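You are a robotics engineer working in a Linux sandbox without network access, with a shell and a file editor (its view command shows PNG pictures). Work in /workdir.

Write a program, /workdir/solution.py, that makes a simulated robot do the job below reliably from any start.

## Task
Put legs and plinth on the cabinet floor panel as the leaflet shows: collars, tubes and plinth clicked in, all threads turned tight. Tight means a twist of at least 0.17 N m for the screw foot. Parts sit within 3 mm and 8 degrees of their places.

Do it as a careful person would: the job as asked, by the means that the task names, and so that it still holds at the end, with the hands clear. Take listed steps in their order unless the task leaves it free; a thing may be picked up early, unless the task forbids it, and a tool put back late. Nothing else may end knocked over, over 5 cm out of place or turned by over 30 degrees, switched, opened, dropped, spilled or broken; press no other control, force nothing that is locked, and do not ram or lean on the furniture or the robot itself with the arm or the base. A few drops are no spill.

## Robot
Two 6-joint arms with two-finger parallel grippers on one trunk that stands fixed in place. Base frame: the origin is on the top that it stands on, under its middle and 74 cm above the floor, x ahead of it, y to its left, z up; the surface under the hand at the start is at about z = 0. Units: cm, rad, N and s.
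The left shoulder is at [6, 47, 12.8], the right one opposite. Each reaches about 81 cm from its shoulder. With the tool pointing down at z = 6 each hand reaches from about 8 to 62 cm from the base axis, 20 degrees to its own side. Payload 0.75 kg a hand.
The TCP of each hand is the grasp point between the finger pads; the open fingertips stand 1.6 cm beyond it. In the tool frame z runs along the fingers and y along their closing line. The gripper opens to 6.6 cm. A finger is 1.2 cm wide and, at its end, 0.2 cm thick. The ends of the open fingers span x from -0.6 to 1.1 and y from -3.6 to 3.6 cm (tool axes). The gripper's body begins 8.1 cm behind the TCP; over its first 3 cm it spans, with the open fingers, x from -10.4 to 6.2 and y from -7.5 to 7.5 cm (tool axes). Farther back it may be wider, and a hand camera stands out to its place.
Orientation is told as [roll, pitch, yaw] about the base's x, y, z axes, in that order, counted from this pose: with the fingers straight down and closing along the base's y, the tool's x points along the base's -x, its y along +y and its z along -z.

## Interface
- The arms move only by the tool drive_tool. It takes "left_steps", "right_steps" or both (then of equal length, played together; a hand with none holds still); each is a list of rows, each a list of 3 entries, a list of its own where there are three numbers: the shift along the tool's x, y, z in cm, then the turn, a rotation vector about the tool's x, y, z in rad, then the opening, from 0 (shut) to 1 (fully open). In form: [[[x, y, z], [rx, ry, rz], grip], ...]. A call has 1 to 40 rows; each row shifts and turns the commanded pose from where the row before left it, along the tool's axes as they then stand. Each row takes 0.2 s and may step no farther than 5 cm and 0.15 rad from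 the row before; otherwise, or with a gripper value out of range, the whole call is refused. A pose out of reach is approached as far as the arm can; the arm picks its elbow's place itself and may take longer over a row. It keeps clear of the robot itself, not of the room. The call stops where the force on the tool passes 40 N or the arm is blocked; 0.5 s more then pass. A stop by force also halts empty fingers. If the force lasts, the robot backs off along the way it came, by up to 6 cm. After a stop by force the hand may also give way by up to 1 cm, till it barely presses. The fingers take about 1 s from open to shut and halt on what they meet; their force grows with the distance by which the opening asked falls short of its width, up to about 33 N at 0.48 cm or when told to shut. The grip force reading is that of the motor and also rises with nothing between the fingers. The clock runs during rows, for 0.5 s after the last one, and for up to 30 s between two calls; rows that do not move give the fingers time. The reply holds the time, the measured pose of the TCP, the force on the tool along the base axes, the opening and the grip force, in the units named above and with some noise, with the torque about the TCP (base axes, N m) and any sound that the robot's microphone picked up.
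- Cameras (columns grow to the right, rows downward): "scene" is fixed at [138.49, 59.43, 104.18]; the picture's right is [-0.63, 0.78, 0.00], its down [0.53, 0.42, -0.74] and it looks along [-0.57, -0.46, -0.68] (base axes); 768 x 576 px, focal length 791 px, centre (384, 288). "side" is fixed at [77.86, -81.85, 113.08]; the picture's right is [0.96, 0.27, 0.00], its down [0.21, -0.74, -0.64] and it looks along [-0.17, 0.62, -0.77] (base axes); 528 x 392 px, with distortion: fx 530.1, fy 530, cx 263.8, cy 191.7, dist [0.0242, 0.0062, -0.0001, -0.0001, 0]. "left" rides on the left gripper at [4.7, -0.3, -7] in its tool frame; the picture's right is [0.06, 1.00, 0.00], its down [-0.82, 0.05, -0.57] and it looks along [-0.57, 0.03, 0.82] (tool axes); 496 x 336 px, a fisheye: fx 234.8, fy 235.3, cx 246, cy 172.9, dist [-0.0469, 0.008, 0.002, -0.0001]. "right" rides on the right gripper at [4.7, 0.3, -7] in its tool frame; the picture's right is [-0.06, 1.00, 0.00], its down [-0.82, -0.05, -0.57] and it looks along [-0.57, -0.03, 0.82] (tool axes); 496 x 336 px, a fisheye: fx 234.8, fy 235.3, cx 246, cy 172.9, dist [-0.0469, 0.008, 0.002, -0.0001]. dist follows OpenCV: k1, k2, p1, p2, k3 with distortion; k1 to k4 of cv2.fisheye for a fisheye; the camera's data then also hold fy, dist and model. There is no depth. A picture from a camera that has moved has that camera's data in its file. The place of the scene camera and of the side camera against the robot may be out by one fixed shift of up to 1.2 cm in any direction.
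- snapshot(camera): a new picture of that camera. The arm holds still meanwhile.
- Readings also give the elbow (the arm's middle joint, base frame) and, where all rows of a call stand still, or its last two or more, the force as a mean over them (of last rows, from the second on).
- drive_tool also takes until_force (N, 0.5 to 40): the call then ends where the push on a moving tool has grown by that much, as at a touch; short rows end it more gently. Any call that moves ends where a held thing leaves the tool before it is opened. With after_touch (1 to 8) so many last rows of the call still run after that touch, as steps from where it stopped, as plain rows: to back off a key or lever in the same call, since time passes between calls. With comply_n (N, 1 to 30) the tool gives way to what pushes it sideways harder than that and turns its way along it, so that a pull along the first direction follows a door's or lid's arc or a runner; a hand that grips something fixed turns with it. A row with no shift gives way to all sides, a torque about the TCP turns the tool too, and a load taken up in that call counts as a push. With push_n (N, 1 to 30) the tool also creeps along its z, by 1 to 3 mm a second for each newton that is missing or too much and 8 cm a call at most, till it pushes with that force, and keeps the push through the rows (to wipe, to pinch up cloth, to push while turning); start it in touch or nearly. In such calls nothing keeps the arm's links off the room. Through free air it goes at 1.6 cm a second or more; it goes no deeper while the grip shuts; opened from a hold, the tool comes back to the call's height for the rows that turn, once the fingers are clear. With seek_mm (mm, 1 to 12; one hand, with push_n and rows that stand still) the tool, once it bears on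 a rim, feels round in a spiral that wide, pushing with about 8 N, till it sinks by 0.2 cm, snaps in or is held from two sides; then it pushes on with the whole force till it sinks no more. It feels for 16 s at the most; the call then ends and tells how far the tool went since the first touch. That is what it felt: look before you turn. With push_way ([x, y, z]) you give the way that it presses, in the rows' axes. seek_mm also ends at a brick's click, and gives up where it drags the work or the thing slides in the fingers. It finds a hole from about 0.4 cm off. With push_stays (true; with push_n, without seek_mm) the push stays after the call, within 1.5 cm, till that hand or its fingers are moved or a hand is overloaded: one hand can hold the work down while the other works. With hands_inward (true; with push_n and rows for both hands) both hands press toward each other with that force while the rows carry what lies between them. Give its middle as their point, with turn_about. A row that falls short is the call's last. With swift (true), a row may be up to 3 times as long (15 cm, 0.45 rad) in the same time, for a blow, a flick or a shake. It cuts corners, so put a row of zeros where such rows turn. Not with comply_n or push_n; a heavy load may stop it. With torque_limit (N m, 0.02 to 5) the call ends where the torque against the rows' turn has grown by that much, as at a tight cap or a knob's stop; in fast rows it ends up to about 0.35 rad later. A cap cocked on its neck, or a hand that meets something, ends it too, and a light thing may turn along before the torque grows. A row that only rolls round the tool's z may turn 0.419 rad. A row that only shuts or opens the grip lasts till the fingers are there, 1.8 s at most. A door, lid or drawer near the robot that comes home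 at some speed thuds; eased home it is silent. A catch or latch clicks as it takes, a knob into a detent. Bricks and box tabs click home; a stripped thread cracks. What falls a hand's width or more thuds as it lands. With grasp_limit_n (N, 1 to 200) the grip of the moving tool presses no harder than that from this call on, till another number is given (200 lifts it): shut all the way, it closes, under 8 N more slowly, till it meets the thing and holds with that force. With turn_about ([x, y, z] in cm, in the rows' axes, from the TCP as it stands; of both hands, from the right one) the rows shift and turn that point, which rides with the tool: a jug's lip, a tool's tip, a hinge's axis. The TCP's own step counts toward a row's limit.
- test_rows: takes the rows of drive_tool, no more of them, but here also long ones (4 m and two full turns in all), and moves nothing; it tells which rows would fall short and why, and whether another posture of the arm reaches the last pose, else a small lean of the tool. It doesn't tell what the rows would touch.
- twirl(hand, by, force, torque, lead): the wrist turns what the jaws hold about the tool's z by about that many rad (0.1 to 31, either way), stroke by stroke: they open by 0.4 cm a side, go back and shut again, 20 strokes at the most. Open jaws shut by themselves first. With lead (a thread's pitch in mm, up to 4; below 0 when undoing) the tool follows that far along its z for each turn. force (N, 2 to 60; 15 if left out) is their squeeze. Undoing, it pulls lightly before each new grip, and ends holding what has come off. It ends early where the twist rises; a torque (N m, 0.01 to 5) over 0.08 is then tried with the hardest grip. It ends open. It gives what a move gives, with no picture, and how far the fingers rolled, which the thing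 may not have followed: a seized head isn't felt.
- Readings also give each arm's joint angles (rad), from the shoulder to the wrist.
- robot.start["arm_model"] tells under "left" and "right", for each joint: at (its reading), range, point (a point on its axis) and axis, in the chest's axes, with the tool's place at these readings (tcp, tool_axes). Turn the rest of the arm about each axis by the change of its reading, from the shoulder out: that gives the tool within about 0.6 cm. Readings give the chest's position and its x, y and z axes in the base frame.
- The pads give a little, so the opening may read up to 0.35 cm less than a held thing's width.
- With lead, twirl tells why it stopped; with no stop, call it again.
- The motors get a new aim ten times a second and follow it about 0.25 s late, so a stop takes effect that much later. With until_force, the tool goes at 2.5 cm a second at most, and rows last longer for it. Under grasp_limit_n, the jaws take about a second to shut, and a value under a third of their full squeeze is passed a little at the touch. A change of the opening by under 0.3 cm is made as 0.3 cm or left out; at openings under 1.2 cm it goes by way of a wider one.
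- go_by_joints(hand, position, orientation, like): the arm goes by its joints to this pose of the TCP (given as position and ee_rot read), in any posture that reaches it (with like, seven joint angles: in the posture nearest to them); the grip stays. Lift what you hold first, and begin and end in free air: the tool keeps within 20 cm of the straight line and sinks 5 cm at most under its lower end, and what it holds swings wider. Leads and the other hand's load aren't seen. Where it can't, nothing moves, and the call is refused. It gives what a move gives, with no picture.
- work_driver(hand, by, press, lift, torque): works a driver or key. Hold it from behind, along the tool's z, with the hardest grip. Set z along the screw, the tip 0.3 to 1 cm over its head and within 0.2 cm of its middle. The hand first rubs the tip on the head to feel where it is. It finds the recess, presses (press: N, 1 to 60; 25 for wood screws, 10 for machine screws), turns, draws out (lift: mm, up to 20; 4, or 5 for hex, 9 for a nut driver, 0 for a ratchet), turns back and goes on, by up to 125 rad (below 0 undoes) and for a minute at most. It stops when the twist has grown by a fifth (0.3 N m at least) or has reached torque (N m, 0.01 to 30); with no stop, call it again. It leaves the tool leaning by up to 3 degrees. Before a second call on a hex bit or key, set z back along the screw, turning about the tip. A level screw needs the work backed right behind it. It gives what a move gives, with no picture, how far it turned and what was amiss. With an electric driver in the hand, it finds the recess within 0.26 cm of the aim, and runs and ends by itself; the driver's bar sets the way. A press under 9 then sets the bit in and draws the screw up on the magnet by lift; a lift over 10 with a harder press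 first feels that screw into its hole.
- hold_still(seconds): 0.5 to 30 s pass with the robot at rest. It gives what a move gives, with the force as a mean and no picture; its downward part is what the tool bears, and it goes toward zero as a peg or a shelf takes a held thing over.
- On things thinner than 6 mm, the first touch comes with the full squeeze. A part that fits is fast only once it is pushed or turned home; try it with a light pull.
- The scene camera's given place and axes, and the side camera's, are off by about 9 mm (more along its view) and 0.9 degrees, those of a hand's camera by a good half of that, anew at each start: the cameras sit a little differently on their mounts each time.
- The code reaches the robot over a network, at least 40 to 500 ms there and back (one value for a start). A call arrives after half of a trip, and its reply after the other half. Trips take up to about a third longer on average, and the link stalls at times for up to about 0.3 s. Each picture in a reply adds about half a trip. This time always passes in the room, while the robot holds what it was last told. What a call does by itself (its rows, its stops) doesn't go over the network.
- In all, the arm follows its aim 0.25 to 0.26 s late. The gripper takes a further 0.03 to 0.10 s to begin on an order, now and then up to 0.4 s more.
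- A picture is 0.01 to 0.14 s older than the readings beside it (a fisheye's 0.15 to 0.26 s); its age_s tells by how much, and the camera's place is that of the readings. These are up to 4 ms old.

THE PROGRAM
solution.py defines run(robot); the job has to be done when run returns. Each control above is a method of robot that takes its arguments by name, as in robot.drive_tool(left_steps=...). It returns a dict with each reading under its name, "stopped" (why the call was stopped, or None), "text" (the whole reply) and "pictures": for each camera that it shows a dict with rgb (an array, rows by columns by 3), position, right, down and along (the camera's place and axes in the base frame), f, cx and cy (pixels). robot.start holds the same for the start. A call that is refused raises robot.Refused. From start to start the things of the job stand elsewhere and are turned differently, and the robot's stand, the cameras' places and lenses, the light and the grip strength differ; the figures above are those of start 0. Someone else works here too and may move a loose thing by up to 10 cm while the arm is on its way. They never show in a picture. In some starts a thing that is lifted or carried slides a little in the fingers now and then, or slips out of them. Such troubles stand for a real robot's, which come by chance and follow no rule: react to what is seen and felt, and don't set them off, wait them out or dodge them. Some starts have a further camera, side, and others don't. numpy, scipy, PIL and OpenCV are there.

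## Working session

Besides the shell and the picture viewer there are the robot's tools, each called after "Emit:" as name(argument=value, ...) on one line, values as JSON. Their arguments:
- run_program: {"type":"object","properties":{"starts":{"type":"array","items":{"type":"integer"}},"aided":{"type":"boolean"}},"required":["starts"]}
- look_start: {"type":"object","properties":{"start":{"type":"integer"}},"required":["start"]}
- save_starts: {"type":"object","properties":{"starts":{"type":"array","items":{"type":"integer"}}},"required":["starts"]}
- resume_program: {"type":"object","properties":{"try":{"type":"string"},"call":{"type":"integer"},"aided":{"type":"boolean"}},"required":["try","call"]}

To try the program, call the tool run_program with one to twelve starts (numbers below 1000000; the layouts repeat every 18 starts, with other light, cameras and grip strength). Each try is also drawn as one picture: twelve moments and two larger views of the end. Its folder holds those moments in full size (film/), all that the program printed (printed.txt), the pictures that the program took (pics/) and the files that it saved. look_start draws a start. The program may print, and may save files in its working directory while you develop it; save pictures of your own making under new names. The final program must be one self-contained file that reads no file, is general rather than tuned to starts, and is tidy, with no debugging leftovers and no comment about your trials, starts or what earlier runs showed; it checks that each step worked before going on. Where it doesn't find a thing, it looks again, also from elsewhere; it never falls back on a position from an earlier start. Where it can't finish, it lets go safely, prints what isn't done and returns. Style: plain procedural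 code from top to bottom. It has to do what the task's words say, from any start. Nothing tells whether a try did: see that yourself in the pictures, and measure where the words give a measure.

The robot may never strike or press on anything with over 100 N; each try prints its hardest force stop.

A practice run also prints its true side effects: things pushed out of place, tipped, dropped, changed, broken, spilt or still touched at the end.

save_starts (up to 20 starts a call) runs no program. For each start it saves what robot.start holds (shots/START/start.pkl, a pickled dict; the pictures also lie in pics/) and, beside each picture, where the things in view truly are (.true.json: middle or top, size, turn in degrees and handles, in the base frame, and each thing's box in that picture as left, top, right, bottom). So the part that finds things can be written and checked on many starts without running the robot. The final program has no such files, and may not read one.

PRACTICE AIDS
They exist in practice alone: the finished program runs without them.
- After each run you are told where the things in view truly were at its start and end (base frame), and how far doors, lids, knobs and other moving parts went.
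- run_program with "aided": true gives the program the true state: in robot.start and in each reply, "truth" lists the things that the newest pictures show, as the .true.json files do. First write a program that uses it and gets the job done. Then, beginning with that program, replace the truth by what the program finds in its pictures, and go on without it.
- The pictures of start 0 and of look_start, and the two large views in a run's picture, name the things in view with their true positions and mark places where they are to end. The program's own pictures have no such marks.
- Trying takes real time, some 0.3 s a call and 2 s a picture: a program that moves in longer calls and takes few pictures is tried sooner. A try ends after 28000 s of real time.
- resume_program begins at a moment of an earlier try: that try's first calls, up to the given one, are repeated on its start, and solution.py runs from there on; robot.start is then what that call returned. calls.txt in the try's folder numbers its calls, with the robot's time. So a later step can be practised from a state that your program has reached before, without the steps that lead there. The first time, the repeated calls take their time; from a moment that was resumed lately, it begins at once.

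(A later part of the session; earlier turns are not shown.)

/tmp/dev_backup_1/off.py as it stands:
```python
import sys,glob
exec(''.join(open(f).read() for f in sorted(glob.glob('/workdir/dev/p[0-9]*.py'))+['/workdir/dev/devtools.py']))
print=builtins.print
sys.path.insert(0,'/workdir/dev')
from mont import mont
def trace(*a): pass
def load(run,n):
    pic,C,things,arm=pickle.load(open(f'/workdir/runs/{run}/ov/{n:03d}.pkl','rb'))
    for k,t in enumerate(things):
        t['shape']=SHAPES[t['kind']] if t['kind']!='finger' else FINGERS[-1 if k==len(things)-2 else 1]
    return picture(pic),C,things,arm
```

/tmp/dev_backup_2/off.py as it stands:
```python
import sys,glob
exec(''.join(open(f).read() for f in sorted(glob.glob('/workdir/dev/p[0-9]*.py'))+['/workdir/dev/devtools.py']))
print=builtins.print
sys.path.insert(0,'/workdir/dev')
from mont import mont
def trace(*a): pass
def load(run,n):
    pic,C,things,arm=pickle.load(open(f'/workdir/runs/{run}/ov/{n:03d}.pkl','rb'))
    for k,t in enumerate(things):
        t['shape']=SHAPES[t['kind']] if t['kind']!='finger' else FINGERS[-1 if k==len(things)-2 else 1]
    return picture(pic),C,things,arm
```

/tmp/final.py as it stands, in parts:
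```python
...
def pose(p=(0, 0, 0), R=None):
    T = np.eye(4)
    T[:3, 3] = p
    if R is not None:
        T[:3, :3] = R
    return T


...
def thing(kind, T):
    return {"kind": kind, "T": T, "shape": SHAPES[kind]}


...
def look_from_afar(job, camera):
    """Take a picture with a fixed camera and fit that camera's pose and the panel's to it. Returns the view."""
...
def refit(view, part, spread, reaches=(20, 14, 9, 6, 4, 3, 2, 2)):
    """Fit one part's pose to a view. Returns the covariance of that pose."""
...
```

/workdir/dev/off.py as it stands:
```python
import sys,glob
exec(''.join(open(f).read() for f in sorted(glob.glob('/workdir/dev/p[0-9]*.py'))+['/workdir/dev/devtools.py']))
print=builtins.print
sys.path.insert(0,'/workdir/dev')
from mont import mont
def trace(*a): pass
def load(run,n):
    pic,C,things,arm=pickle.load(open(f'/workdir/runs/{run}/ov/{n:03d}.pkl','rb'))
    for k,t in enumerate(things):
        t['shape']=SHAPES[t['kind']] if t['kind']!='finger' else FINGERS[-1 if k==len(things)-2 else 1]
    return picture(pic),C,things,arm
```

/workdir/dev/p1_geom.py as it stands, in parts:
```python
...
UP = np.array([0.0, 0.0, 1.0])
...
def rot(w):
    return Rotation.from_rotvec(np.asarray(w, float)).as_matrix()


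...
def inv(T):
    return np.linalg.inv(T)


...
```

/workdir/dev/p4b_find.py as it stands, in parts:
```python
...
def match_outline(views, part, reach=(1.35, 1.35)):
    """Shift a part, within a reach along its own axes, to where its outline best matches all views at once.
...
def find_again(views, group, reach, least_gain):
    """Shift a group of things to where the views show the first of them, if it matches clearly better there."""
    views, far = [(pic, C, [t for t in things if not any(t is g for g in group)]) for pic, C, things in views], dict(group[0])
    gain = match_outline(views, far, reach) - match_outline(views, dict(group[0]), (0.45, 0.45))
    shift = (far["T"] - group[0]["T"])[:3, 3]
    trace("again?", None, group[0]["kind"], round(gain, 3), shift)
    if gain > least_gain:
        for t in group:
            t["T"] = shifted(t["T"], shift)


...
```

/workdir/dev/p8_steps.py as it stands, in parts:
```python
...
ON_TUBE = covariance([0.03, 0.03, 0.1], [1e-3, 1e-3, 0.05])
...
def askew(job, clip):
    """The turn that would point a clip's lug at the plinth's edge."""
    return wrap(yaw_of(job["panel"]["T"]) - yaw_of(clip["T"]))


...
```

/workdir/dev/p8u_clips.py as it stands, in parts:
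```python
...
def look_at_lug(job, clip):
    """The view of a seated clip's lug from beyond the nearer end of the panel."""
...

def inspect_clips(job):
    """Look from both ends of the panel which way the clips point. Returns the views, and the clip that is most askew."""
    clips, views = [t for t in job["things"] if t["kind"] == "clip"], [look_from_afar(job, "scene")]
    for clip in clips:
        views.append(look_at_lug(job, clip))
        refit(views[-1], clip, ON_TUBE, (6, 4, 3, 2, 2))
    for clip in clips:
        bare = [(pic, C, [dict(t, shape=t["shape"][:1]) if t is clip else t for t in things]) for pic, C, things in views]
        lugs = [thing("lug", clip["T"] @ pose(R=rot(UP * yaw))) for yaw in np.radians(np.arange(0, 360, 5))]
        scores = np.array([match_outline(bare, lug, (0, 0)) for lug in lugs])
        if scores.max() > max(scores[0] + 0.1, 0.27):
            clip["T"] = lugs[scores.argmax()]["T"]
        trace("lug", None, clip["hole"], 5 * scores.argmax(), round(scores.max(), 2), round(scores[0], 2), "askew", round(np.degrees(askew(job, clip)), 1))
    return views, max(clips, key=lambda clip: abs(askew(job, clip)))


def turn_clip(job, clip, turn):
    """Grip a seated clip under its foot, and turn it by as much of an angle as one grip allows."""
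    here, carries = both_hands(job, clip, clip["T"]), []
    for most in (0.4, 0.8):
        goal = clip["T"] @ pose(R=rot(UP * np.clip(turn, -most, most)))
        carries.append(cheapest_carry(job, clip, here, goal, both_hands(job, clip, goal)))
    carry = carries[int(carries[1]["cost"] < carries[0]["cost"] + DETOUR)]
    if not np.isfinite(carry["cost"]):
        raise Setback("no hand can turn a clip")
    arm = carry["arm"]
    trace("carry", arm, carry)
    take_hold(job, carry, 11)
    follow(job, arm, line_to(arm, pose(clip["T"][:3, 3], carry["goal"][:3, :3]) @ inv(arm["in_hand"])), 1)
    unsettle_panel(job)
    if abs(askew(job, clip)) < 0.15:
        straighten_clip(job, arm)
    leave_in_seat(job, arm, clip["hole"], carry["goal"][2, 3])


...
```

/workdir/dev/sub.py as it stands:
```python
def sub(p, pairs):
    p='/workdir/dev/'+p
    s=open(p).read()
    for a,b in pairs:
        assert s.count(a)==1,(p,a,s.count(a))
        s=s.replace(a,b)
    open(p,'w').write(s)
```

```bash
cd /workdir; cat dev/p5_arm.py; cat dev/p3_shapes.py | sed -n 1,110p; ls runs | tail -30
```

```text
# ---------------------------------------------------------------- knowing where a hand really is

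class Setback(Exception):
    """A step went otherwise than planned."""


def succeeds(action, *arguments):
    """Carry out an action, and tell of any trouble instead of passing it on."""
    try:
        action(*arguments)
        return True
    except Exception as trouble:
        print(f"Setback: {trouble}.")
        trace("exception", None, trouble)
        return False


HANDS = ("left", "right")
FULL_WIDTH = 6.6
# What is unknown of an arm: its joints' offsets, a nudge of its base and a nudge of its tool.
ARM_SPREAD = np.r_[0.015, 0.025, 0.04, 0.06, 0.06, 0.06, 2.0, 2.0, 1.5, 0.008, 0.008, 0.02, [0.3] * 3, [0.015] * 3]


def corrected_model(model, errors):
    base = nudged(pose(model["points"][1]), errors[6:12]) @ pose(-model["points"][1])
    return {"at": model["at"] - errors[:6], "range": model["range"], "points": put(base, model["points"]),
            "axes": model["axes"] @ base[:3, :3].T, "tool": base @ model["tool"] @ pose(errors[12:15], rot(errors[15:]))}


def new_arm(start, hand):
    model = arm_from_model(start["arm_model"][hand], frame(start["chest position"], start["chest axes"]))
    q = inverse(model, read_pose(start, hand), read_joints(start, hand))[0]
    mount = inv(read_pose(start, hand)) @ camera_pose(start["pictures"][hand])
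    return {"hand": hand, "model": model, "real": model, "errors": np.zeros(18), "doubt": np.diag(ARM_SPREAD ** 2),
            "q": q, "aim": q, "q_seen": q, "told_mount": mount, "mount": mount, "width": start[hand + "_width"],
            "grip": 1.0, "held": None, "in_hand": None, "as_taken": None, "way": np.zeros(6), "in_step": False, "parked": False,
            "gain": 1.0, "carry": None, "rounding": np.eye(4)}


def tool_pose(arm):
    return forward(arm["real"], arm["q"])[0]


def note(job, reply):
    """Take over the readings of a reply."""
    for arm in job["arms"].values():
        arm["q"] = inverse(arm["model"], read_pose(reply, arm["hand"]), read_joints(reply, arm["hand"]))[0]
        arm["width"] = reply[arm["hand"] + "_width"]
        if arm["held"] is not None:
            arm["held"]["T"] = tool_pose(arm) @ arm["in_hand"]
    job["snaps"] += sum(line.startswith("heard") and ("snap" in line or "click" in line) for line in reply["text"].split("\n"))
    return reply


def camera_slopes(arm):
    C = tool_pose(arm) @ arm["mount"]
    return np.stack([gap(forward(corrected_model(arm["model"], arm["errors"] + 1e-4 * e), arm["q"])[0] @ arm["mount"], C) * 1e4
                     for e in np.eye(18)], 1)


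def snapshot(job, camera):
    return picture(job["robot"].snapshot(camera=camera)["pictures"][camera])


def look(job, arm):
    """Take a picture with the hand's camera and fit the hand's pose, the panel and the loose parts to it.

    Returns the view: the picture, its camera's pose and all that it may show."""
    pic = snapshot(job, arm["hand"])
    arm["q"] = inverse(arm["model"], camera_pose(pic) @ inv(arm["told_mount"]), arm["q"])[0]
    moved = min(1.0, np.linalg.norm(arm["q"] - arm["q_seen"]))
    arm["doubt"][12:, 12:] += covariance(0.05, 0.002) * (moved + 0.05)
    arm["q_seen"] = arm["q"]
    H = camera_slopes(arm)
    spread = H @ arm["doubt"] @ H.T + covariance(0.02, 0.001)
    guess = tool_pose(arm) @ arm["mount"]
    if arm["held"] is not None:
        arm["held"]["T"] = tool_pose(arm) @ arm["in_hand"]
    things = job["things"] + fingers(tool_pose(arm), arm["width"])
    used = [k for k, t in enumerate(job["things"]) if not t.get("held")]
    C, reaches, least_share = guess, (8, 5, 3, 2, 2), 0.19
    if np.trace(spread[3:, 3:]) > 0.015 ** 2:
        C, reaches, least_share = align_roughly(pic, guess, things, spread), (12, 8, 5, 3, 2, 2), 0.33
        things = job["things"] + fingers(C @ inv(arm["mount"]), arm["width"])
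    judge_light(pic, C, things, arm["gain"])
    free = {k: things[k]["spread"] for k in used if "spread" in things[k] and "hole" not in things[k]}
    C, after, seen = fit(pic, C, things, spread, free, used, reaches)
    trace("look", arm, pic, C, things, seen, gap(C, guess))
    if share(seen) < least_share:
        arm["doubt"] += np.diag(ARM_SPREAD ** 2) / 4
        raise Setback(f"the {arm['hand']} hand's picture does not match the kit")
    for j, k in enumerate(free):
        things[k]["spread"] = after[6 + 6 * j:12 + 6 * j, 6 + 6 * j:12 + 6 * j] + level(0.03, 1e-4 if things[k]["kind"] in ROUND else 0.003)
    for t, counts in zip(things, seen):
        t["seen"] = counts
    gain = arm["doubt"] @ H.T @ np.linalg.inv(spread)
    arm["errors"] = arm["errors"] + gain @ gap(C, guess)
    arm["doubt"] = arm["doubt"] - gain @ (spread - after[:6, :6]) @ gain.T
    arm["real"], arm["gain"] = corrected_model(arm["model"], arm["errors"]), pic["gain"]
    return pic, C, job["things"] + fingers(C @ inv(arm["mount"]), arm["width"])


def look_from_afar(job, camera):
    """Take a picture with a fixed camera and fit that camera's pose and the panel's to it. Returns the view."""
    pic, things = snapshot(job, camera), list(job["things"])
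    judge_light(pic, camera_pose(pic), things)
    used = [k for k, t in enumerate(things) if not t.get("held")]
    C, _, seen = fit(pic, camera_pose(pic), things, covariance(2, 0.025), {0: job["panel"]["spread"]}, used, (24, 16, 12, 8, 5, 3, 2, 2))
    trace("look", None, pic, C, things, seen, gap(C, camera_pose(pic)))
    judge_light(pic, C, things)
    return pic, C, things


def number_of(things, part):
    return next(k for k, t in enumerate(things) if t is part)


def traced_share(pic, C, things, part):
    """The share of a part's outline along which the picture changes, however the part is lit."""
    edges, steps = visible_edges(pic, C, things, [number_of(things, part)]), np.arange(-6, 6.1, 0.5)
    if len(edges["uv"]) < 5:
        return 0.0
    line = np.log(sample(cv2.GaussianBlur(pic["image"], (0, 0), 0.8), edges["uv"][:, None] + edges["normal"][:, None] * steps[:, None]) + 15)
    change = np.linalg.norm(line[:, 4:] - line[:, :-4], axis=2)
    near = change[:, np.abs(steps[2:-2]) <= 1.5].max(1)
    return np.average((near > 0.06) & (near > 0.7 * change.max(1)), weights=edges["weight"])


def black_share(pic, C, things, part):
    """The share of a part's body that the picture shows black."""
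    uv = project(pic, put(inv(C) @ part["T"], outline(part, C[:3, 3])[:, :3]))
    uv = np.stack(np.meshgrid(*np.linspace(uv.min(0), uv.max(0), 40).T), -1)
    own = (render(pic, C, things, uv)[2] == number_of(things, part)) & in_picture(pic, uv)
    own = cv2.erode(own.astype(np.uint8), np.ones((3, 3))) > 0
    return np.sum(sample(pic["image"], uv).mean(2)[own] < 72 * pic["gain"].mean()) / max(own.sum(), 100)


def shows(view, part):
    """Whether a view shows the part where it is believed to be: by its edges' colours, or in shadow by its body or outline."""
    trace("shows", None, part["kind"], part["seen"])
    return (part["seen"][1] > max(6, 0.5 * part["seen"][0]) or part["kind"] in ROUND and black_share(*view, part) > 0.8
            or traced_share(*view, part) > (0.4 if part["kind"] == "plinth" else 0.6))


def refit(view, part, spread, reaches=(20, 14, 9, 6, 4, 3, 2, 2)):
    """Fit one part's pose to a view. Returns the covariance of that pose."""
    pic, C, things = view
    before = part["T"]  # dev
    k = number_of(things, part)
    _, after, seen = fit(pic, C, things, covariance(1e-3, 1e-4), {k: spread}, [k], reaches)
    part["seen"] = seen[k]
    trace("refit", None, pic, C, things, seen, gap(part["T"], before))
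    return after[6:, 6:]


def slide_spread(tool, part):
    """The covariance of a held part's pose: it may slide between the pads and pivot about them, and a clip may turn."""
    T = part["T"]
    lever = T[:3, 3] - (tool @ PAD)[:3, 3]
    ways = [np.r_[tool[:3, i] * s, 0, 0, 0] for i, s in enumerate((0.2, 0.04, 0.2))]
    ways += [np.r_[np.cross(tool[:3, i], lever), tool[:3, i]] * s for i, s in enumerate((0.006, 0.06, 0.006))]
    ways += [np.r_[0, 0, 0, T[:3, 2]] * 0.04 * (part["kind"] == "clip")]
    return np.array(ways).T @ np.array(ways)


def centred(kind, in_hand):
    """A part's pose in the hand after the fingers have drawn it to their middle and set it square to them."""
    if kind == "plinth":
        turn = np.cross(in_hand[:3, 0], np.array([0, np.sign(in_hand[1, 0]), 0]))
    else:
        turn = np.cross(in_hand[:3, 2], [0, -in_hand[1, 2], 0])
    at = put(in_hand, GRIP_AT[kind])
    return pose(at * [1, 0, 1], rot(turn)) @ pose(-at) @ in_hand


def look_at_held(job, arm):
    """Look, and measure how the held part sits in the fingers."""
    part = arm["held"]
    view = look(job, arm)
    tool = view[1] @ inv(arm["mount"])
    part["T"] = tool @ arm["as_taken"]
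    spread = refit(view, part, slide_spread(tool, part))
    if part["kind"] == "plinth":
        refit(look_from_afar(job, "scene"), part, spread + covariance(0.01, 1e-4), (5, 3, 2, 2))
    arm["in_hand"] = inv(tool) @ part["T"]

# ---------------------------------------------------------------- shapes of the kit's parts and of the fingers

ROOM, FINGER, BLACK, WHITE, STRIPE, MAT, WOOD, BLUE, CREAM, TABLE, SHADE = range(11)
COLOURS = np.array([[140, 132, 120], [35, 35, 35], [32, 32, 33], [232, 232, 232], [155, 165, 185], [100, 107, 120],
                    [135, 95, 45], [105, 113, 132], [200, 195, 175], [195, 192, 183], [125, 120, 103]], float)


def ring(r, z0, z1, colour, bore=0.0):
    return {"r": r, "z": (z0, z1), "bore": bore, "colour": colour}


def hull(points, colour, traced=True):
    """A convex solid: its faces' planes and its sharp edges."""
    h = ConvexHull(np.array(points, float))
    edges = [h.points[np.delete(h.simplices[i], k)] for i in range(len(h.simplices))
             for k, j in enumerate(h.neighbors[i]) if i < j and h.equations[i, :3] @ h.equations[j, :3] < 0.999]
    return {"planes": np.unique(h.equations.round(5), axis=0), "edges": edges if traced else [], "colour": colour,
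            "low": h.min_bound, "high": h.max_bound, "z": (h.min_bound[2], h.max_bound[2])}


def box(x, y, z, colour, traced=True):
    return hull([(a, b, c) for a in x for b in y for c in z], colour, traced)


# The panel's frame: origin in the middle of its upper face, -x toward the edge marked for the plinth.
HOLES = np.array([[-3.5, -13.5, 0], [6.0, -13.5, 0], [-3.5, 13.5, 0], [6.0, 13.5, 0]])
HOLE_RADIUS = 1.72
PANEL_TOP = 2.7
MAT_TOP = 0.9
IN_STAND = np.array([-15.1, 0, 0.9])

# A part's origin is the middle of its underside; the plinth's lies between the tips of its two hooks.
SHAPES = {
    "panel": [dict(box((-10.5, 10.5), (-19, 19), (-1.8, 0), WOOD), top=WHITE, patch=((-9.8, -18.7), (-8.4, 18.7), STRIPE), holes=HOLES)],
    "board": [box((-19.7, 11.3), (-40, 40), (-2.7, -2.0), WOOD), box((-19.48, 11.08), (-39.78, 39.78), (-2.6, -1.8), MAT),
              box((-28, 13), (-55, 55), (-3, -2.7), TABLE, False)]
             + [box((-18.2, -4.0), (y - 2, y + 2), (-1.8, -0.4), WOOD) for y in (26.2, 35.2)]
             + [box(x, (y - 1.5, y + 1.5), (-1.8, 0.4), WOOD) for y in (-8, 8) for x in ((-19.3, -17.93), (-16.67, -15.3))],
    "collar": [ring(1.66, 0, 1.0, BLACK), ring(2.79, 1.0, 1.38, BLACK), ring(2.13, 1.38, 3.36, BLACK)],
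    "tube": [ring(1.665, 0, 8.14, BLACK)],
    "foot": [ring(1.17, 0, 2.9, BLACK), ring(2.55, 2.9, 4.0, BLACK)],
    "clip": [dict(ring(2.24, 0, 1.6, SHADE, 1.75), top=CREAM), dict(box((-2.6, -2.1), (-0.55, 0.55), (0, 1.6), SHADE), top=CREAM),
             dict(box((-4.2, -2.6), (-0.8, 0.8), (0, 1.6), SHADE), top=CREAM, patch=((-3.85, -0.45), (-2.95, 0.45), SHADE))],
    "plinth": [dict(box((-2.8, -1.6), (-19, 19), (-2.7, 6.5), BLUE), top=STRIPE)]
              + [box(x, (y - w, y + w), z, ROOM, False) for y in (-13.5, 13.5)
                 for x, w, z in (((-1.6, -1.5), 1.2, (0.9, 3.5)), ((-1.5, 0.4), 0.5, (1.4, 1.9)), ((-0.35, 0.35), 0.35, (0, 1.4)))],
}
SHAPES["lug"] = SHAPES["clip"][1:]


# The leaflet stands beyond the board's plinth side; the hands keep out of these steps of room.
LEAFLET_ROOM = [box((-55, x), (-26, 26), (-3, z), ROOM) for x, z in ((-24.5, 6), (-30, 15), (-36, 24))]


def thing(kind, T):
    return {"kind": kind, "T": T, "shape": SHAPES[kind]}


def colour_at(solid, P):
    """The colours at points on a solid whose upper face differs from its sides and may bear a patch and holes."""
    colour = np.full(len(P), solid["top"])
    if "patch" in solid:
        low, high, patch = solid["patch"]
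        colour[((P[:, :2] > low) & (P[:, :2] < high)).all(1)] = patch
    for hole in solid.get("holes", []):
        colour[np.linalg.norm(P - hole, axis=1) < HOLE_RADIUS] = solid["colour"]
    colour[P[:, 2] < solid["z"][1] - 1e-3] = solid["colour"]
    return colour


def cast(things, origin, directions):
    """For rays from one point: the distance, colour and number of the first thing that each meets."""
    n = len(directions)
    depth, colour, owner = np.full(n, 1e4), np.full(n, ROOM), np.full(n, -1)
    with np.errstate(divide="ignore", invalid="ignore"):
        for k, t in enumerate(things):
            o = (origin - t["T"][:3, 3]) @ t["T"][:3, :3]
            d = directions @ t["T"][:3, :3] + 1e-12
            for s in t["shape"]:
                if "planes" in s:
                    slope = d @ s["planes"][:, :3].T
                    at = -(s["planes"][:, :3] @ o + s["planes"][:, 3]) / slope
                    near = np.where(slope < 0, at, -1e9).max(1)
                    far = np.where(slope > 0, at, 1e9).min(1)
                else:
                    a, b = d[:, 0] ** 2 + d[:, 1] ** 2, d[:, :2] @ o[:2]
                    root = np.sqrt(b * b - a * (o[:2] @ o[:2] - s["r"] ** 2))
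                    z0, z1 = (s["z"][0] - o[2]) / d[:, 2], (s["z"][1] - o[2]) / d[:, 2]
                    near = np.maximum((-b - root) / a, np.minimum(z0, z1))
                    far = np.minimum((-b + root) / a, np.maximum(z0, z1))
                    if s["bore"]:
                        root = np.sqrt(b * b - a * (o[:2] @ o[:2] - s["bore"] ** 2))
                        near = np.where((near > (-b - root) / a) & (near < (-b + root) / a), (-b + root) / a, near)
                hit = (near < far) & (near > 0) & (near < depth)
                depth[hit], colour[hit], owner[hit] = near[hit], s["colour"], k
                if "top" in s:
                    colour[hit] = colour_at(s, o + d[hit] * near[hit, None])
    return depth, colour, owner


def render(pic, C, things, uv):
    """What the camera at C should show at some pixels: distances, colours and the things' numbers."""
    return [a.reshape(uv.shape[:-1]) for a in cast(things, C[:3, 3], rays(pic, uv.reshape(-1, 2)) @ C[:3, :3].T)]


def line_points(a, b, step):
    a, b = np.array(a, float), np.array(b, float)
    n = max(2, int(np.linalg.norm(b - a) / step))
    return np.hstack([a + (b - a) * ((np.arange(n) + 0.5) / n)[:, None], np.tile(unit(b - a), (n, 1))])
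031_start2027
031_start2028
031_start2029
031_start2032
031_start2033
032_start1
032_start14
032_start17
032_start2
032_start2023
032_start3
032_start4
032_start6
032_start8
033_start0
033_start1
033_start13
033_start14
033_start19
033_start3
033_start4
033_start7
034_start1
034_start10
034_start11
034_start15
034_start16
034_start19
034_start21
034_start22
```

```bash
cd /workdir; grep -n -E "look #|refit #|lug|TRUTH|FAULT|CARRY|clip off|clip is|again" runs/034_start21/log.txt | sed -n '/FAULT/,$p' | cut -c1-220 | head -170
```

```text
380:FAULT turning 0 19.126013390026554
381:CARRY t=702.4 right clip [53.46 -6.95  5.1 ] -> [53.46 -6.95  5.1 ] {'cost': 0.32, 'tilt': 0.7, 'from': 0.39, 'to': 0.39}
382:  look #86 t=710.5 seen [247. 212.] change [0.01 0.03 0.02] [-0.1  0.1 -0.1] gain 1.66
383:  look #87 t=714.3 seen [295. 180.] change [-0.01 -0.   -0.04] [-0. -0.  0.] gain 1.59
385:  look #88 t=717.2 seen [324. 228.] change [ 0.01  0.02 -0.04] [ 0.1 -0.1 -0. ] gain 1.25
389:  look #89 t=727.5 seen [313. 227.] change [-0.01 -0.   -0.07] [-0.  -0.1  0. ] gain 1.20
390:  refit #90 t=727.5 seen [154.  87.] change [ 0.01 -0.01 -0.01] [-0.   0.  -0.3] gain 1.20
391:  clip is [ 0.01 -0.01  0.02  0.   -0.    0.34]
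392:  look #91 t=741.7 seen [769. 636.] change [0.03 0.02 0.02] [ 0.  -0.1  0.1] gain 1.21
393:FAULT turning 2 -84.71373069656357
394:CARRY t=741.7 left clip [53.85 20.19  5.06] -> [53.85 20.19  5.06] {'cost': 0.4, 'tilt': 0.7, 'from': 6.15, 'to': 6.15}
395:  look #92 t=750.7 seen [129. 122.] change [-0.02  0.06  0.01] [-0.   0.  -0.1] gain 1.24
396:  look #93 t=754.3 seen [203. 125.] change [ 0.01 -0.    0.02] [-0.  0.  0.] gain 1.23
398:  look #94 t=757.2 seen [221. 114.] change [-0.01 -0.   -0.02] [ 0. -0. -0.] gain 1.47
401:  look #95 t=768.4 seen [310. 167.] change [-0.    0.   -0.04] [-0.1  0.1 -0. ] gain 0.87
402:  refit #96 t=768.4 seen [154.  60.] change [ 0.03 -0.04  0.06] [0.  0.  1.2] gain 0.87
403:  clip is [ 0.03 -0.04  0.05 -0.   -0.   -0.78]
404:FAULT turning 2 -40.07343025102668
405:CARRY t=773.3 left clip [53.94 20.1   5.12] -> [53.94 20.1   5.12] {'cost': 0.57, 'tilt': 0.7, 'from': 0.39, 'to': 0.39}
406:  look #97 t=778.6 seen [248. 196.] change [-0.    0.03  0.07] [ 0.   0.1 -0.1] gain 1.30
407:  look #98 t=782.6 seen [272. 187.] change [-0.02  0.    0.01] [ 0.  0. -0.] gain 1.18
409:  look #99 t=785.6 seen [234. 134.] change [-0.01  0.   -0.04] [-0.  0. -0.] gain 1.16
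412:  look #100 t=796.4 seen [359. 192.] change [ 0.   -0.01 -0.04] [-0.1 -0.1  0. ] gain 0.88
413:  refit #101 t=796.4 seen [166.  68.] change [ 0.04 -0.03 -0.01] [0.  0.  0.7] gain 0.88
414:  clip is [ 0.04 -0.03  0.04 -0.   -0.   -1.48]
415:   TRUTH clip [55.6, 19.8, 5.9] y5; clip [54.5, -8.5, 5.9] y109; collar [55.6, 18.8, 3.4] y157; tube [55.4, -8.2, 7.2] y112; foot [52.5, 31.7, 3.0] y90; collar [58.9, -29.5, 2.6] y90; tube [55.6, 18.8, 7.2] y117; foo
416:FAULT done
417:  look #103 t=807.1 seen [945. 831.] change [-0.09 -0.01 -0.69] [ 0.1  0.1 -0. ] gain 1.48
418:  look #104 t=814.3 seen [636. 476.] change [-0.01 -0.01  0.01] [ 0.  -0.   0.1] gain 1.34
419:  refit #105 t=814.3 seen [125.  42.] change [ 0.   -0.01  0.07] [ 0.   0.  -0.3] gain 1.34
420:  look #106 t=825.4 seen [675. 470.] change [-0.01 -0.02  0.07] [ 0.1 -0.1  0.1] gain 1.27
421:  refit #107 t=825.4 seen [130.  59.] change [0.02 0.   0.04] [-0.   0.  -0.5] gain 1.27
422:  lug 2 275 0.44 0.09 askew 85.4
423:  lug 0 20 0.66 0.18 askew -20.4
424:   TRUTH clip [55.6, 19.8, 5.9] y5; clip [54.5, -8.5, 5.9] y109; plinth [42.9, 5.5, 5.5] y90
425:CARRY t=825.4 left clip [53.94 19.98  5.19] -> [53.94 19.98  5.19] {'cost': 0.48, 'tilt': 0.7, 'from': 0.39, 'to': 0.39}
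426:  look #109 t=839.0 seen [291. 246.] change [ 0.   -0.1   0.07] [0.  0.1 0. ] gain 0.84
427:  look #110 t=843.1 seen [314. 246.] change [-0.01 -0.02  0.01] [ 0.   0.1 -0. ] gain 0.84
430:  look #111 t=847.5 seen [343. 184.] change [ 0.01  0.   -0.01] [-0.  0.  0.] gain 0.84
434:  look #112 t=860.2 seen [256. 129.] change [-0.01  0.   -0.05] [0.1 0.  0. ] gain 1.25
435:  refit #113 t=860.2 seen [159.  61.] change [ 0.04  0.01 -0.05] [ 0.   0.  -2.4] gain 1.25
436:  clip is [ 0.04  0.01  0.07 -0.   -0.   -0.73]
437:  look #114 t=864.7 seen [957. 852.] change [-0.06 -0.06 -0.65] [ 0.1  0.1 -0.1] gain 1.46
438:  look #115 t=873.2 seen [731. 622.] change [0.   0.03 0.05] [-0.1 -0.1  0. ] gain 1.26
439:  refit #116 t=873.2 seen [154. 120.] change [ 0.01 -0.    0.02] [ 0.   0.  -0.6] gain 1.26
440:  look #117 t=884.3 seen [686. 603.] change [ 0.   -0.02  0.02] [ 0. -0.  0.] gain 1.14
441:  refit #118 t=884.3 seen [158. 129.] change [ 0.01 -0.   -0.  ] [-0.   0.  -0.6] gain 1.14
442:  lug 2 0 0.53 0.53 askew 42.5
443:  lug 0 0 0.64 0.64 askew -19.9
444:   TRUTH clip [54.9, 19.5, 5.9] y47; clip [54.5, -8.5, 5.9] y109; plinth [42.9, 5.5, 5.5] y90
445:CARRY t=884.3 left clip [54.   20.02  5.17] -> [54.   20.02  5.17] {'cost': 0.38, 'tilt': 0.7, 'from': 6.15, 'to': 6.15}
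446:  look #120 t=897.7 seen [352. 304.] change [-0.01 -0.04  0.05] [ 0.1  0.1 -0.1] gain 0.92
448:  look #121 t=901.7 seen [312. 243.] change [ 0.01 -0.02 -0.02] [-0.  0. -0.] gain 0.93
451:  look #122 t=906.0 seen [324. 205.] change [-0.    0.01 -0.02] [-0.  0. -0.] gain 0.82
454:  look #123 t=914.6 seen [86. 79.] change [ 0.    0.   -0.01] [ 0.1  0.  -0. ] gain 1.37
455:  refit #124 t=914.6 seen [132.  44.] change [-0.03  0.01 -0.02] [ 0.   0.3 -0.5] gain 1.37
456:  clip off 0.298682740578251
457:  look #125 t=918.4 seen [216. 124.] change [ 0.01  0.01 -0.03] [-0.  0. -0.] gain 1.46
458:  refit #126 t=918.4 seen [137.  52.] change [ 0. -0.  0.] [0.  0.  0.1] gain 1.46
459:  clip is [ 0.   -0.    0.1   0.   -0.   -0.01]
460:  look #127 t=922.8 seen [949. 840.] change [-0.07 -0.07 -0.61] [ 0.1  0.  -0.1] gain 1.47
461:  look #128 t=932.1 seen [749. 639.] change [0.02 0.02 0.02] [-0.1 -0.1  0.1] gain 1.21
462:  refit #129 t=932.1 seen [168. 128.] change [ 0.   -0.01  0.02] [ 0.   0.  -0.1] gain 1.21
463:  look #130 t=943.1 seen [663. 528.] change [-0.   -0.01  0.  ] [-0. -0.  0.] gain 1.27
464:  refit #131 t=943.1 seen [126. 104.] change [ 0.01 -0.    0.01] [-0.  0.  0.] gain 1.27
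465:  lug 2 355 0.45 0.41 askew 0.4
466:  lug 0 0 0.68 0.68 askew -19.9
467:   TRUTH clip [54.7, 18.8, 5.9] y90; clip [54.5, -8.5, 5.9] y109; plinth [42.9, 5.5, 5.5] y90
468:CARRY t=943.1 right clip [53.51 -7.    5.15] -> [53.51 -7.    5.15] {'cost': 0.32, 'tilt': 0.7, 'from': 0.39, 'to': 0.39}
469:  look #133 t=952.5 seen [355. 324.] change [0.02 0.   0.04] [ 0.1  0.1 -0. ] gain 1.27
470:  look #134 t=956.5 seen [297. 174.] change [ 0.02  0.01 -0.02] [-0.1  0.  -0. ] gain 1.42
472:  look #135 t=959.5 seen [298. 212.] change [-0.01 -0.01 -0.03] [-0.  0.  0.] gain 1.16
476:  look #136 t=967.0 seen [144. 117.] change [-0.   -0.   -0.04] [0.1 0.  0. ] gain 1.40
477:  refit #137 t=967.0 seen [115.  44.] change [0.09 0.04 0.11] [-0.1  0.2 -0.1] gain 1.40
478:  clip off -0.26932247936106407
479:  look #138 t=970.9 seen [272. 182.] change [-0.01  0.   -0.02] [ 0. -0. -0.] gain 1.43
480:  refit #139 t=970.9 seen [128.  55.] change [0.01 0.01 0.  ] [ 0.  -0.   0.3] gain 1.43
481:  clip is [ 0.01  0.01  0.07  0.   -0.    0.01]
482:  look #140 t=975.7 seen [961. 823.] change [-0.04 -0.09 -0.6 ] [ 0.1  0.  -0.1] gain 1.52
483:  look #141 t=987.0 seen [696. 595.] change [ 0.01  0.01 -0.01] [-0. -0. -0.] gain 1.29
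484:  refit #142 t=987.0 seen [126.  88.] change [0.01 0.   0.02] [ 0.   0.  -0.5] gain 1.29
485:  look #143 t=997.9 seen [706. 590.] change [ 0.   -0.01  0.05] [ 0.  -0.1  0.1] gain 1.17
486:  refit #144 t=997.9 seen [166. 129.] change [ 0.03 -0.    0.01] [-0.   0.  -0.4] gain 1.17
487:  lug 2 355 0.43 0.43 askew 0.9
488:  lug 0 0 0.58 0.58 askew -0.3
489:   TRUTH clip [54.7, 18.8, 5.9] y90; clip [54.5, -8.2, 5.9] y90; plinth [42.9, 5.5, 5.5] y90
490:  again? plinth 0.0 [0. 0. 0.]
491:CARRY t=997.9 left plinth [42.25  6.8   3.6 ] -> [50.32  6.54  5.42] {'cost': 0.87, 'tilt': 0.5, 'from': 4.71, 'to': 4.71}
492:  look #146 t=1011.7 seen [371. 322.] change [-0.05 -0.04  0.02] [-0.  0. -0.] gain 0.89
495:  look #147 t=1014.7 seen [281. 229.] change [-0.    0.01 -0.02] [ 0.  0. -0.] gain 0.95
498:  look #148 t=1017.7 seen [220. 158.] change [ 0.01  0.01 -0.  ] [ 0.  0. -0.] gain 0.91
503:FAULT drop plinth
505:   TRUTH clip [54.7, 18.8, 5.9] y90; clip [54.5, -8.2, 5.9] y90; collar [55.6, 18.8, 3.4] y157; tube [55.4, -8.2, 7.2] y112; foot [52.5, 31.7, 3.0] y90; collar [58.9, -29.5, 2.6] y90; tube [55.6, 18.8, 7.2] y117; foo
506:  again? panel 0.0 [ 0.3   0.14 -0.  ]
507:  look #150 t=1034.5 seen [771. 663.] change [-0.  -0.2 -0.5] [ 0.1  0.  -0.1] gain 1.48
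508:  look #151 t=1042.4 seen [314. 252.] change [-0.02  0.01  0.02] [-0. -0. -0.] gain 1.33
509:  look #152 t=1047.0 seen [283. 212.] change [-0.06  0.1   0.02] [ 0.1 -0.  -0.1] gain 1.35
510:  look #153 t=1055.3 seen [362. 279.] change [ 0.07 -0.05  0.  ] [ 0.1  0.2 -0. ] gain 1.44
511:  look #154 t=1060.0 seen [229. 207.] change [-0.04 -0.01  0.04] [ 0.  -0.1  0. ] gain 1.27
512:  look #155 t=1063.5 seen [770. 666.] change [-0.02 -0.15 -0.58] [ 0.1  0.1 -0.1] gain 1.48
520:  look #156 t=1063.5 seen [955. 823.] change [-0.02 -0.16 -0.6 ] [ 0.1  0.1 -0.1] gain 1.48
521:  look #157 t=1076.8 seen [744. 613.] change [-0.04  0.1  -0.01] [ 0. -0.  0.] gain 1.26
522:  refit #158 t=1076.8 seen [167. 124.] change [ 0.01 -0.   -0.01] [0.  0.  0.4] gain 1.26
523:  look #159 t=1087.9 seen [714. 605.] change [-0.01 -0.16 -0.01] [-0.  -0.1  0.1] gain 1.16
524:  refit #160 t=1087.9 seen [167. 130.] change [ 0.02  0.   -0.  ] [-0.  0. -0.] gain 1.16
525:  lug 2 350 0.47 0.16 askew 10.5
526:  lug 0 0 0.58 0.58 askew -0.3
527:   TRUTH clip [54.7, 18.8, 5.9] y90; clip [54.5, -8.2, 5.9] y90; plinth [42.9, 5.6, 5.5] y90
528:CARRY t=1087.9 left clip [53.94 19.8   5.2 ] -> [53.94 19.8   5.2 ] {'cost': 0.4, 'tilt': 0.7, 'from': 6.15, 'to': 6.15}
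529:  look #162 t=1101.0 seen [211. 183.] change [ 0.08 -0.17  0.06] [-0.  0. -0.] gain 1.37
530:  look #163 t=1104.9 seen [220. 127.] change [ 0.02 -0.02  0.  ] [0.  0.1 0. ] gain 1.18
532:  look #164 t=1107.8 seen [259. 116.] change [-0.01  0.01 -0.  ] [0. 0. 0.] gain 1.28
536:  look #165 t=1114.3 seen [96. 80.] change [ 0.  0. -0.] [ 0. -0. -0.] gain 1.42
537:  refit #166 t=1114.3 seen [134.  18.] change [-0.01 -0.01 -0.01] [0.  0.3 0.2] gain 1.42
538:  clip off -0.636668139306505
539:  look #167 t=1117.8 seen [235.  84.] change [-0.    0.   -0.03] [ 0.  0. -0.] gain 1.54
540:  refit #168 t=1117.8 seen [144.  33.] change [ 0.02 -0.03  0.  ] [0.  0.  0.5] gain 1.54
541:  clip is [ 0.02 -0.03  0.12  0.   -0.    0.02]
542:  look #169 t=1122.4 seen [955. 828.] change [ 0.01 -0.24 -0.56] [ 0.1  0.  -0.1] gain 1.46
543:  look #170 t=1131.4 seen [745. 576.] change [ 0.05  0.08 -0.01] [-0.  -0.1  0. ] gain 1.22
544:  refit #171 t=1131.4 seen [167. 120.] change [0.03 0.   0.03] [0.  0.  8.1] gain 1.22
545:  look #172 t=1142.4 seen [663. 538.] change [-0.01 -0.06  0.02] [ 0. -0.  0.] gain 1.27
546:  refit #173 t=1142.4 seen [131. 104.] change [ 0.02 -0.    0.01] [-0.   0.   0.5] gain 1.27
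547:  lug 2 350 0.42 0.13 askew 0.6
548:  lug 0 0 0.61 0.61 askew -0.7
549:   TRUTH clip [54.7, 18.6, 5.9] y100; clip [54.5, -8.2, 5.9] y90; plinth [43.0, 5.6, 5.5] y90
550:  again? plinth 0.0 [0. 0. 0.]
551:CARRY t=1142.4 left plinth [42.31  6.68  3.61] -> [50.39  6.27  5.42] {'cost': 0.93, 'tilt': 0.5, 'from': 4.71, 'to': 4.71}
552:  look #175 t=1156.2 seen [350. 291.] change [ 0.02 -0.11  0.03] [-0.1 -0.  -0.2] gain 0.94
555:  look #176 t=1159.2 seen [290. 239.] change [ 0.01 -0.01 -0.01] [ 0.   0.1 -0.1] gain 0.96
558:  look #177 t=1162.3 seen [220. 151.] change [0.02 0.   0.  ] [ 0.   0.1 -0. ] gain 1.01
564:  look #178 t=1172.3 seen [104.  74.] change [ 0.01 -0.03 -0.  ] [-0.1  0.   0. ] gain 1.06
565:  refit #179 t=1172.3 seen [24.  1.] change [ 0. -0.  0.] [-0.1  0.   0. ] gain 1.06
566:  look #180 t=1172.3 seen [846. 692.] change [-0.01 -0.21 -0.47] [ 0.1  0.  -0.1] gain 1.46
567:  refit #181 t=1172.3 seen [86. 65.] change [-0.01  0.17  0.06] [ 0.1 -0.   0.1] gain 1.44
584:  look #182 t=1208.2 seen [92. 69.] change [ 0.   -0.   -0.01] [-0.  0.  0.] gain 1.12
593:  look #183 t=1228.3 seen [940. 768.] change [-0.06 -0.05 -0.86] [ 0.   0.2 -0. ] gain 1.48
594:  look #184 t=1234.5 seen [648. 455.] change [-0.    0.01  0.03] [ 0.  -0.   0.1] gain 1.45
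595:  refit #185 t=1234.5 seen [107.  49.] change [0.   0.   0.01] [0. 0. 0.] gain 1.45
596:  look #186 t=1245.5 seen [655. 382.] change [-0.02  0.01 -0.03] [ 0.   0.1 -0. ] gain 1.42
597:  refit #187 t=1245.5 seen [105.  72.] change [-0.01 -0.    0.01] [-0.  -0.  -2.8] gain 1.42
598:  lug 2 15 0.26 0.18 askew 0.6
599:  lug 0 0 0.29 0.29 askew 2.1
600:   TRUTH clip [54.7, 18.6, 5.9] y108; clip [54.2, -8.0, 5.9] y88; plinth [50.8, 5.5, 7.3] y90
602:   TRUTH clip [54.7, 18.6, 5.9] y108; clip [54.2, -8.0, 5.9] y88; collar [55.6, 18.9, 3.4] y156; tube [55.3, -8.1, 7.2] y112; foot [52.5, 31.7, 3.0] y90; collar [58.9, -29.5, 2.6] y90; tube [55.6, 18.9, 7.2] y116; fo
```

```bash
cd /workdir; python3 - <<'E'
import sys; sys.path.insert(0,'dev')
from sub import sub
old=open('dev/p8u_clips.py').read()
a=old.index('def inspect_clips'); b=old.index('def turn_clip')
new='''def find_lug(views, nearest, clip):
    """Turn a seated clip to where the views show its lug, and fit it closely to the nearest of them."""
    bare = [(pic, C, [dict(t, shape=t["shape"][:1]) if t is clip else t for t in things]) for pic, C, things in views]
    lugs = [thing("lug", clip["T"] @ pose(R=rot(UP * yaw))) for yaw in np.radians(np.arange(0, 360, 5))]
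    scores = np.array([match_outline(bare, lug, (0, 0)) for lug in lugs])
    if scores.max() > max(scores[0] + 0.1, 0.27):
        clip["T"] = lugs[scores.argmax()]["T"]
    trace("lug", None, clip["hole"], 5 * scores.argmax(), round(scores.max(), 2), round(scores[0], 2))
    refit(nearest, clip, ON_TUBE, (9, 6, 4, 3, 2, 2))


def inspect_clips(job):
    """Look from both ends of the panel which way the clips point. Returns the views, and the clip that is most askew."""
    clips, panel = [t for t in job["things"] if t["kind"] == "clip"], job["panel"]
    looks = [(look_from_afar(job, "scene"), panel["T"])] + [(look_at_lug(job, clip), panel["T"]) for clip in clips]
    # Each look adjusts the panel a little; the earlier cameras go with it.
    views = [(pic, panel["T"] @ inv(then) @ C, things) for (pic, C, things), then in looks]
    for clip, nearest in zip(clips, views[1:]):
        find_lug(views, nearest, clip)
    trace("askew", None, [(clip["hole"], round(np.degrees(askew(job, clip)), 1)) for clip in clips])
    return views, max(clips, key=lambda clip: abs(askew(job, clip)))


'''
open('dev/p8u_clips.py','w').write(old[:a]+new+old[b:])
sub('dev/p4b_find.py',[('''    gain = match_outline(views, far, reach) - match_outline(views, dict(group[0]), (0.45, 0.45))
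''','''    gain = [match_outline(views, far, reach) for _ in range(3)][-1] - match_outline(views, dict(group[0]), (0.45, 0.45))
''')])
E
cat > dev/t36.py <<'E'
from off import *
import re
out=[]
def trace(what,arm,*a):
    if what=='lug': out.append(a)
for run in sorted(r for r in os.listdir('/workdir/runs') if r[:3] in ('033','034'))[int(sys.argv[1])::2]:
    L=open(f'/workdir/runs/{run}/log.txt').read().split('\n')
    looks=[]; seated=False; last=-9
    if not run.startswith('034'): continue
    for i,l in enumerate(L):
        m=re.match(r'  look #(\d+)',l)
        if m: looks.append(int(m[1]))
        if l.startswith('  lug') and i>last+1:
            last=i
            T=next(x for x in L[i:] if 'TRUTH' in x)
            tr={(0 if float(y)<5 else 2):(float(a)-90+180)%360-180 for y,a in re.findall(r'clip \[\S+ (\S+), 5.9\] y(-?\d+)',T)}
            V=[load(run,n) for n in looks[-3:]]
            things=V[-1][2][:-2]; panel=things[0]
            for t,t0 in zip(things,V[0][2]):
                if t['kind']=='clip': t['T']=panel['T']@inv(V[0][2][0]['T'])@t0['T']
            job={'panel':panel}
            clips=[t for t in things if t['kind']=='clip']
            was=[-np.degrees(askew(job,c)) for c in clips]
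            views=[(pic,panel['T']@inv(th[0]['T'])@C,things+[t for t in th if t['kind']=='finger']) for pic,C,th,_ in V]
            s=''
            for c,n,w in zip(clips,views[1:],was):
                find_lug(views,n,c); now=-np.degrees(askew(job,c)); err=(now-tr[c['hole']]+180)%360-180
                s+=f" | h{c['hole']} was {w:5.0f} true {tr[c['hole']]:5.0f} err {err:5.1f}{'!!' if abs(err)>2.5 else '  '} {out[-1][1]:3d} {out[-1][2]:.2f} {out[-1][3]:5.2f}"
            print(run[9:].rjust(3),'P' if 'hole' in things[2] else ' ',s)
E
cd dev; (python3 t36.py 0 > /tmp/a.txt 2>&1 &) ; python3 t36.py 1 > /tmp/b.txt 2>&1; sleep 20; cat /tmp/a.txt /tmp/b.txt
```

```text
Traceback (most recent call last):
  File "/workdir/dev/t36.py", line 28, in <module>
    s+=f" | h{c['hole']} was {w:5.0f} true {tr[c['hole']]:5.0f} err {err:5.1f}{'!!' if abs(err)>2.5 else '  '} {out[-1][1]:3d} {out[-1][2]:.2f} {out[-1][3]:5.2f}"
                                                                                                                ~~~^^^^
IndexError: list index out of range
Traceback (most recent call last):
  File "/workdir/dev/t36.py", line 28, in <module>
    s+=f" | h{c['hole']} was {w:5.0f} true {tr[c['hole']]:5.0f} err {err:5.1f}{'!!' if abs(err)>2.5 else '  '} {out[-1][1]:3d} {out[-1][2]:.2f} {out[-1][3]:5.2f}"
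                                                                                                                ~~~^^^^
IndexError: list index out of rangeTraceback (most recent call last):
  File "<stdin>", line 30, in <module>
  File "/workdir/dev/sub.py", line 3, in sub
    s=open(p).read()
      ~~~~^^^
FileNotFoundError: [Errno 2] No such file or directory: '/workdir/dev/dev/p4b_find.py'
```

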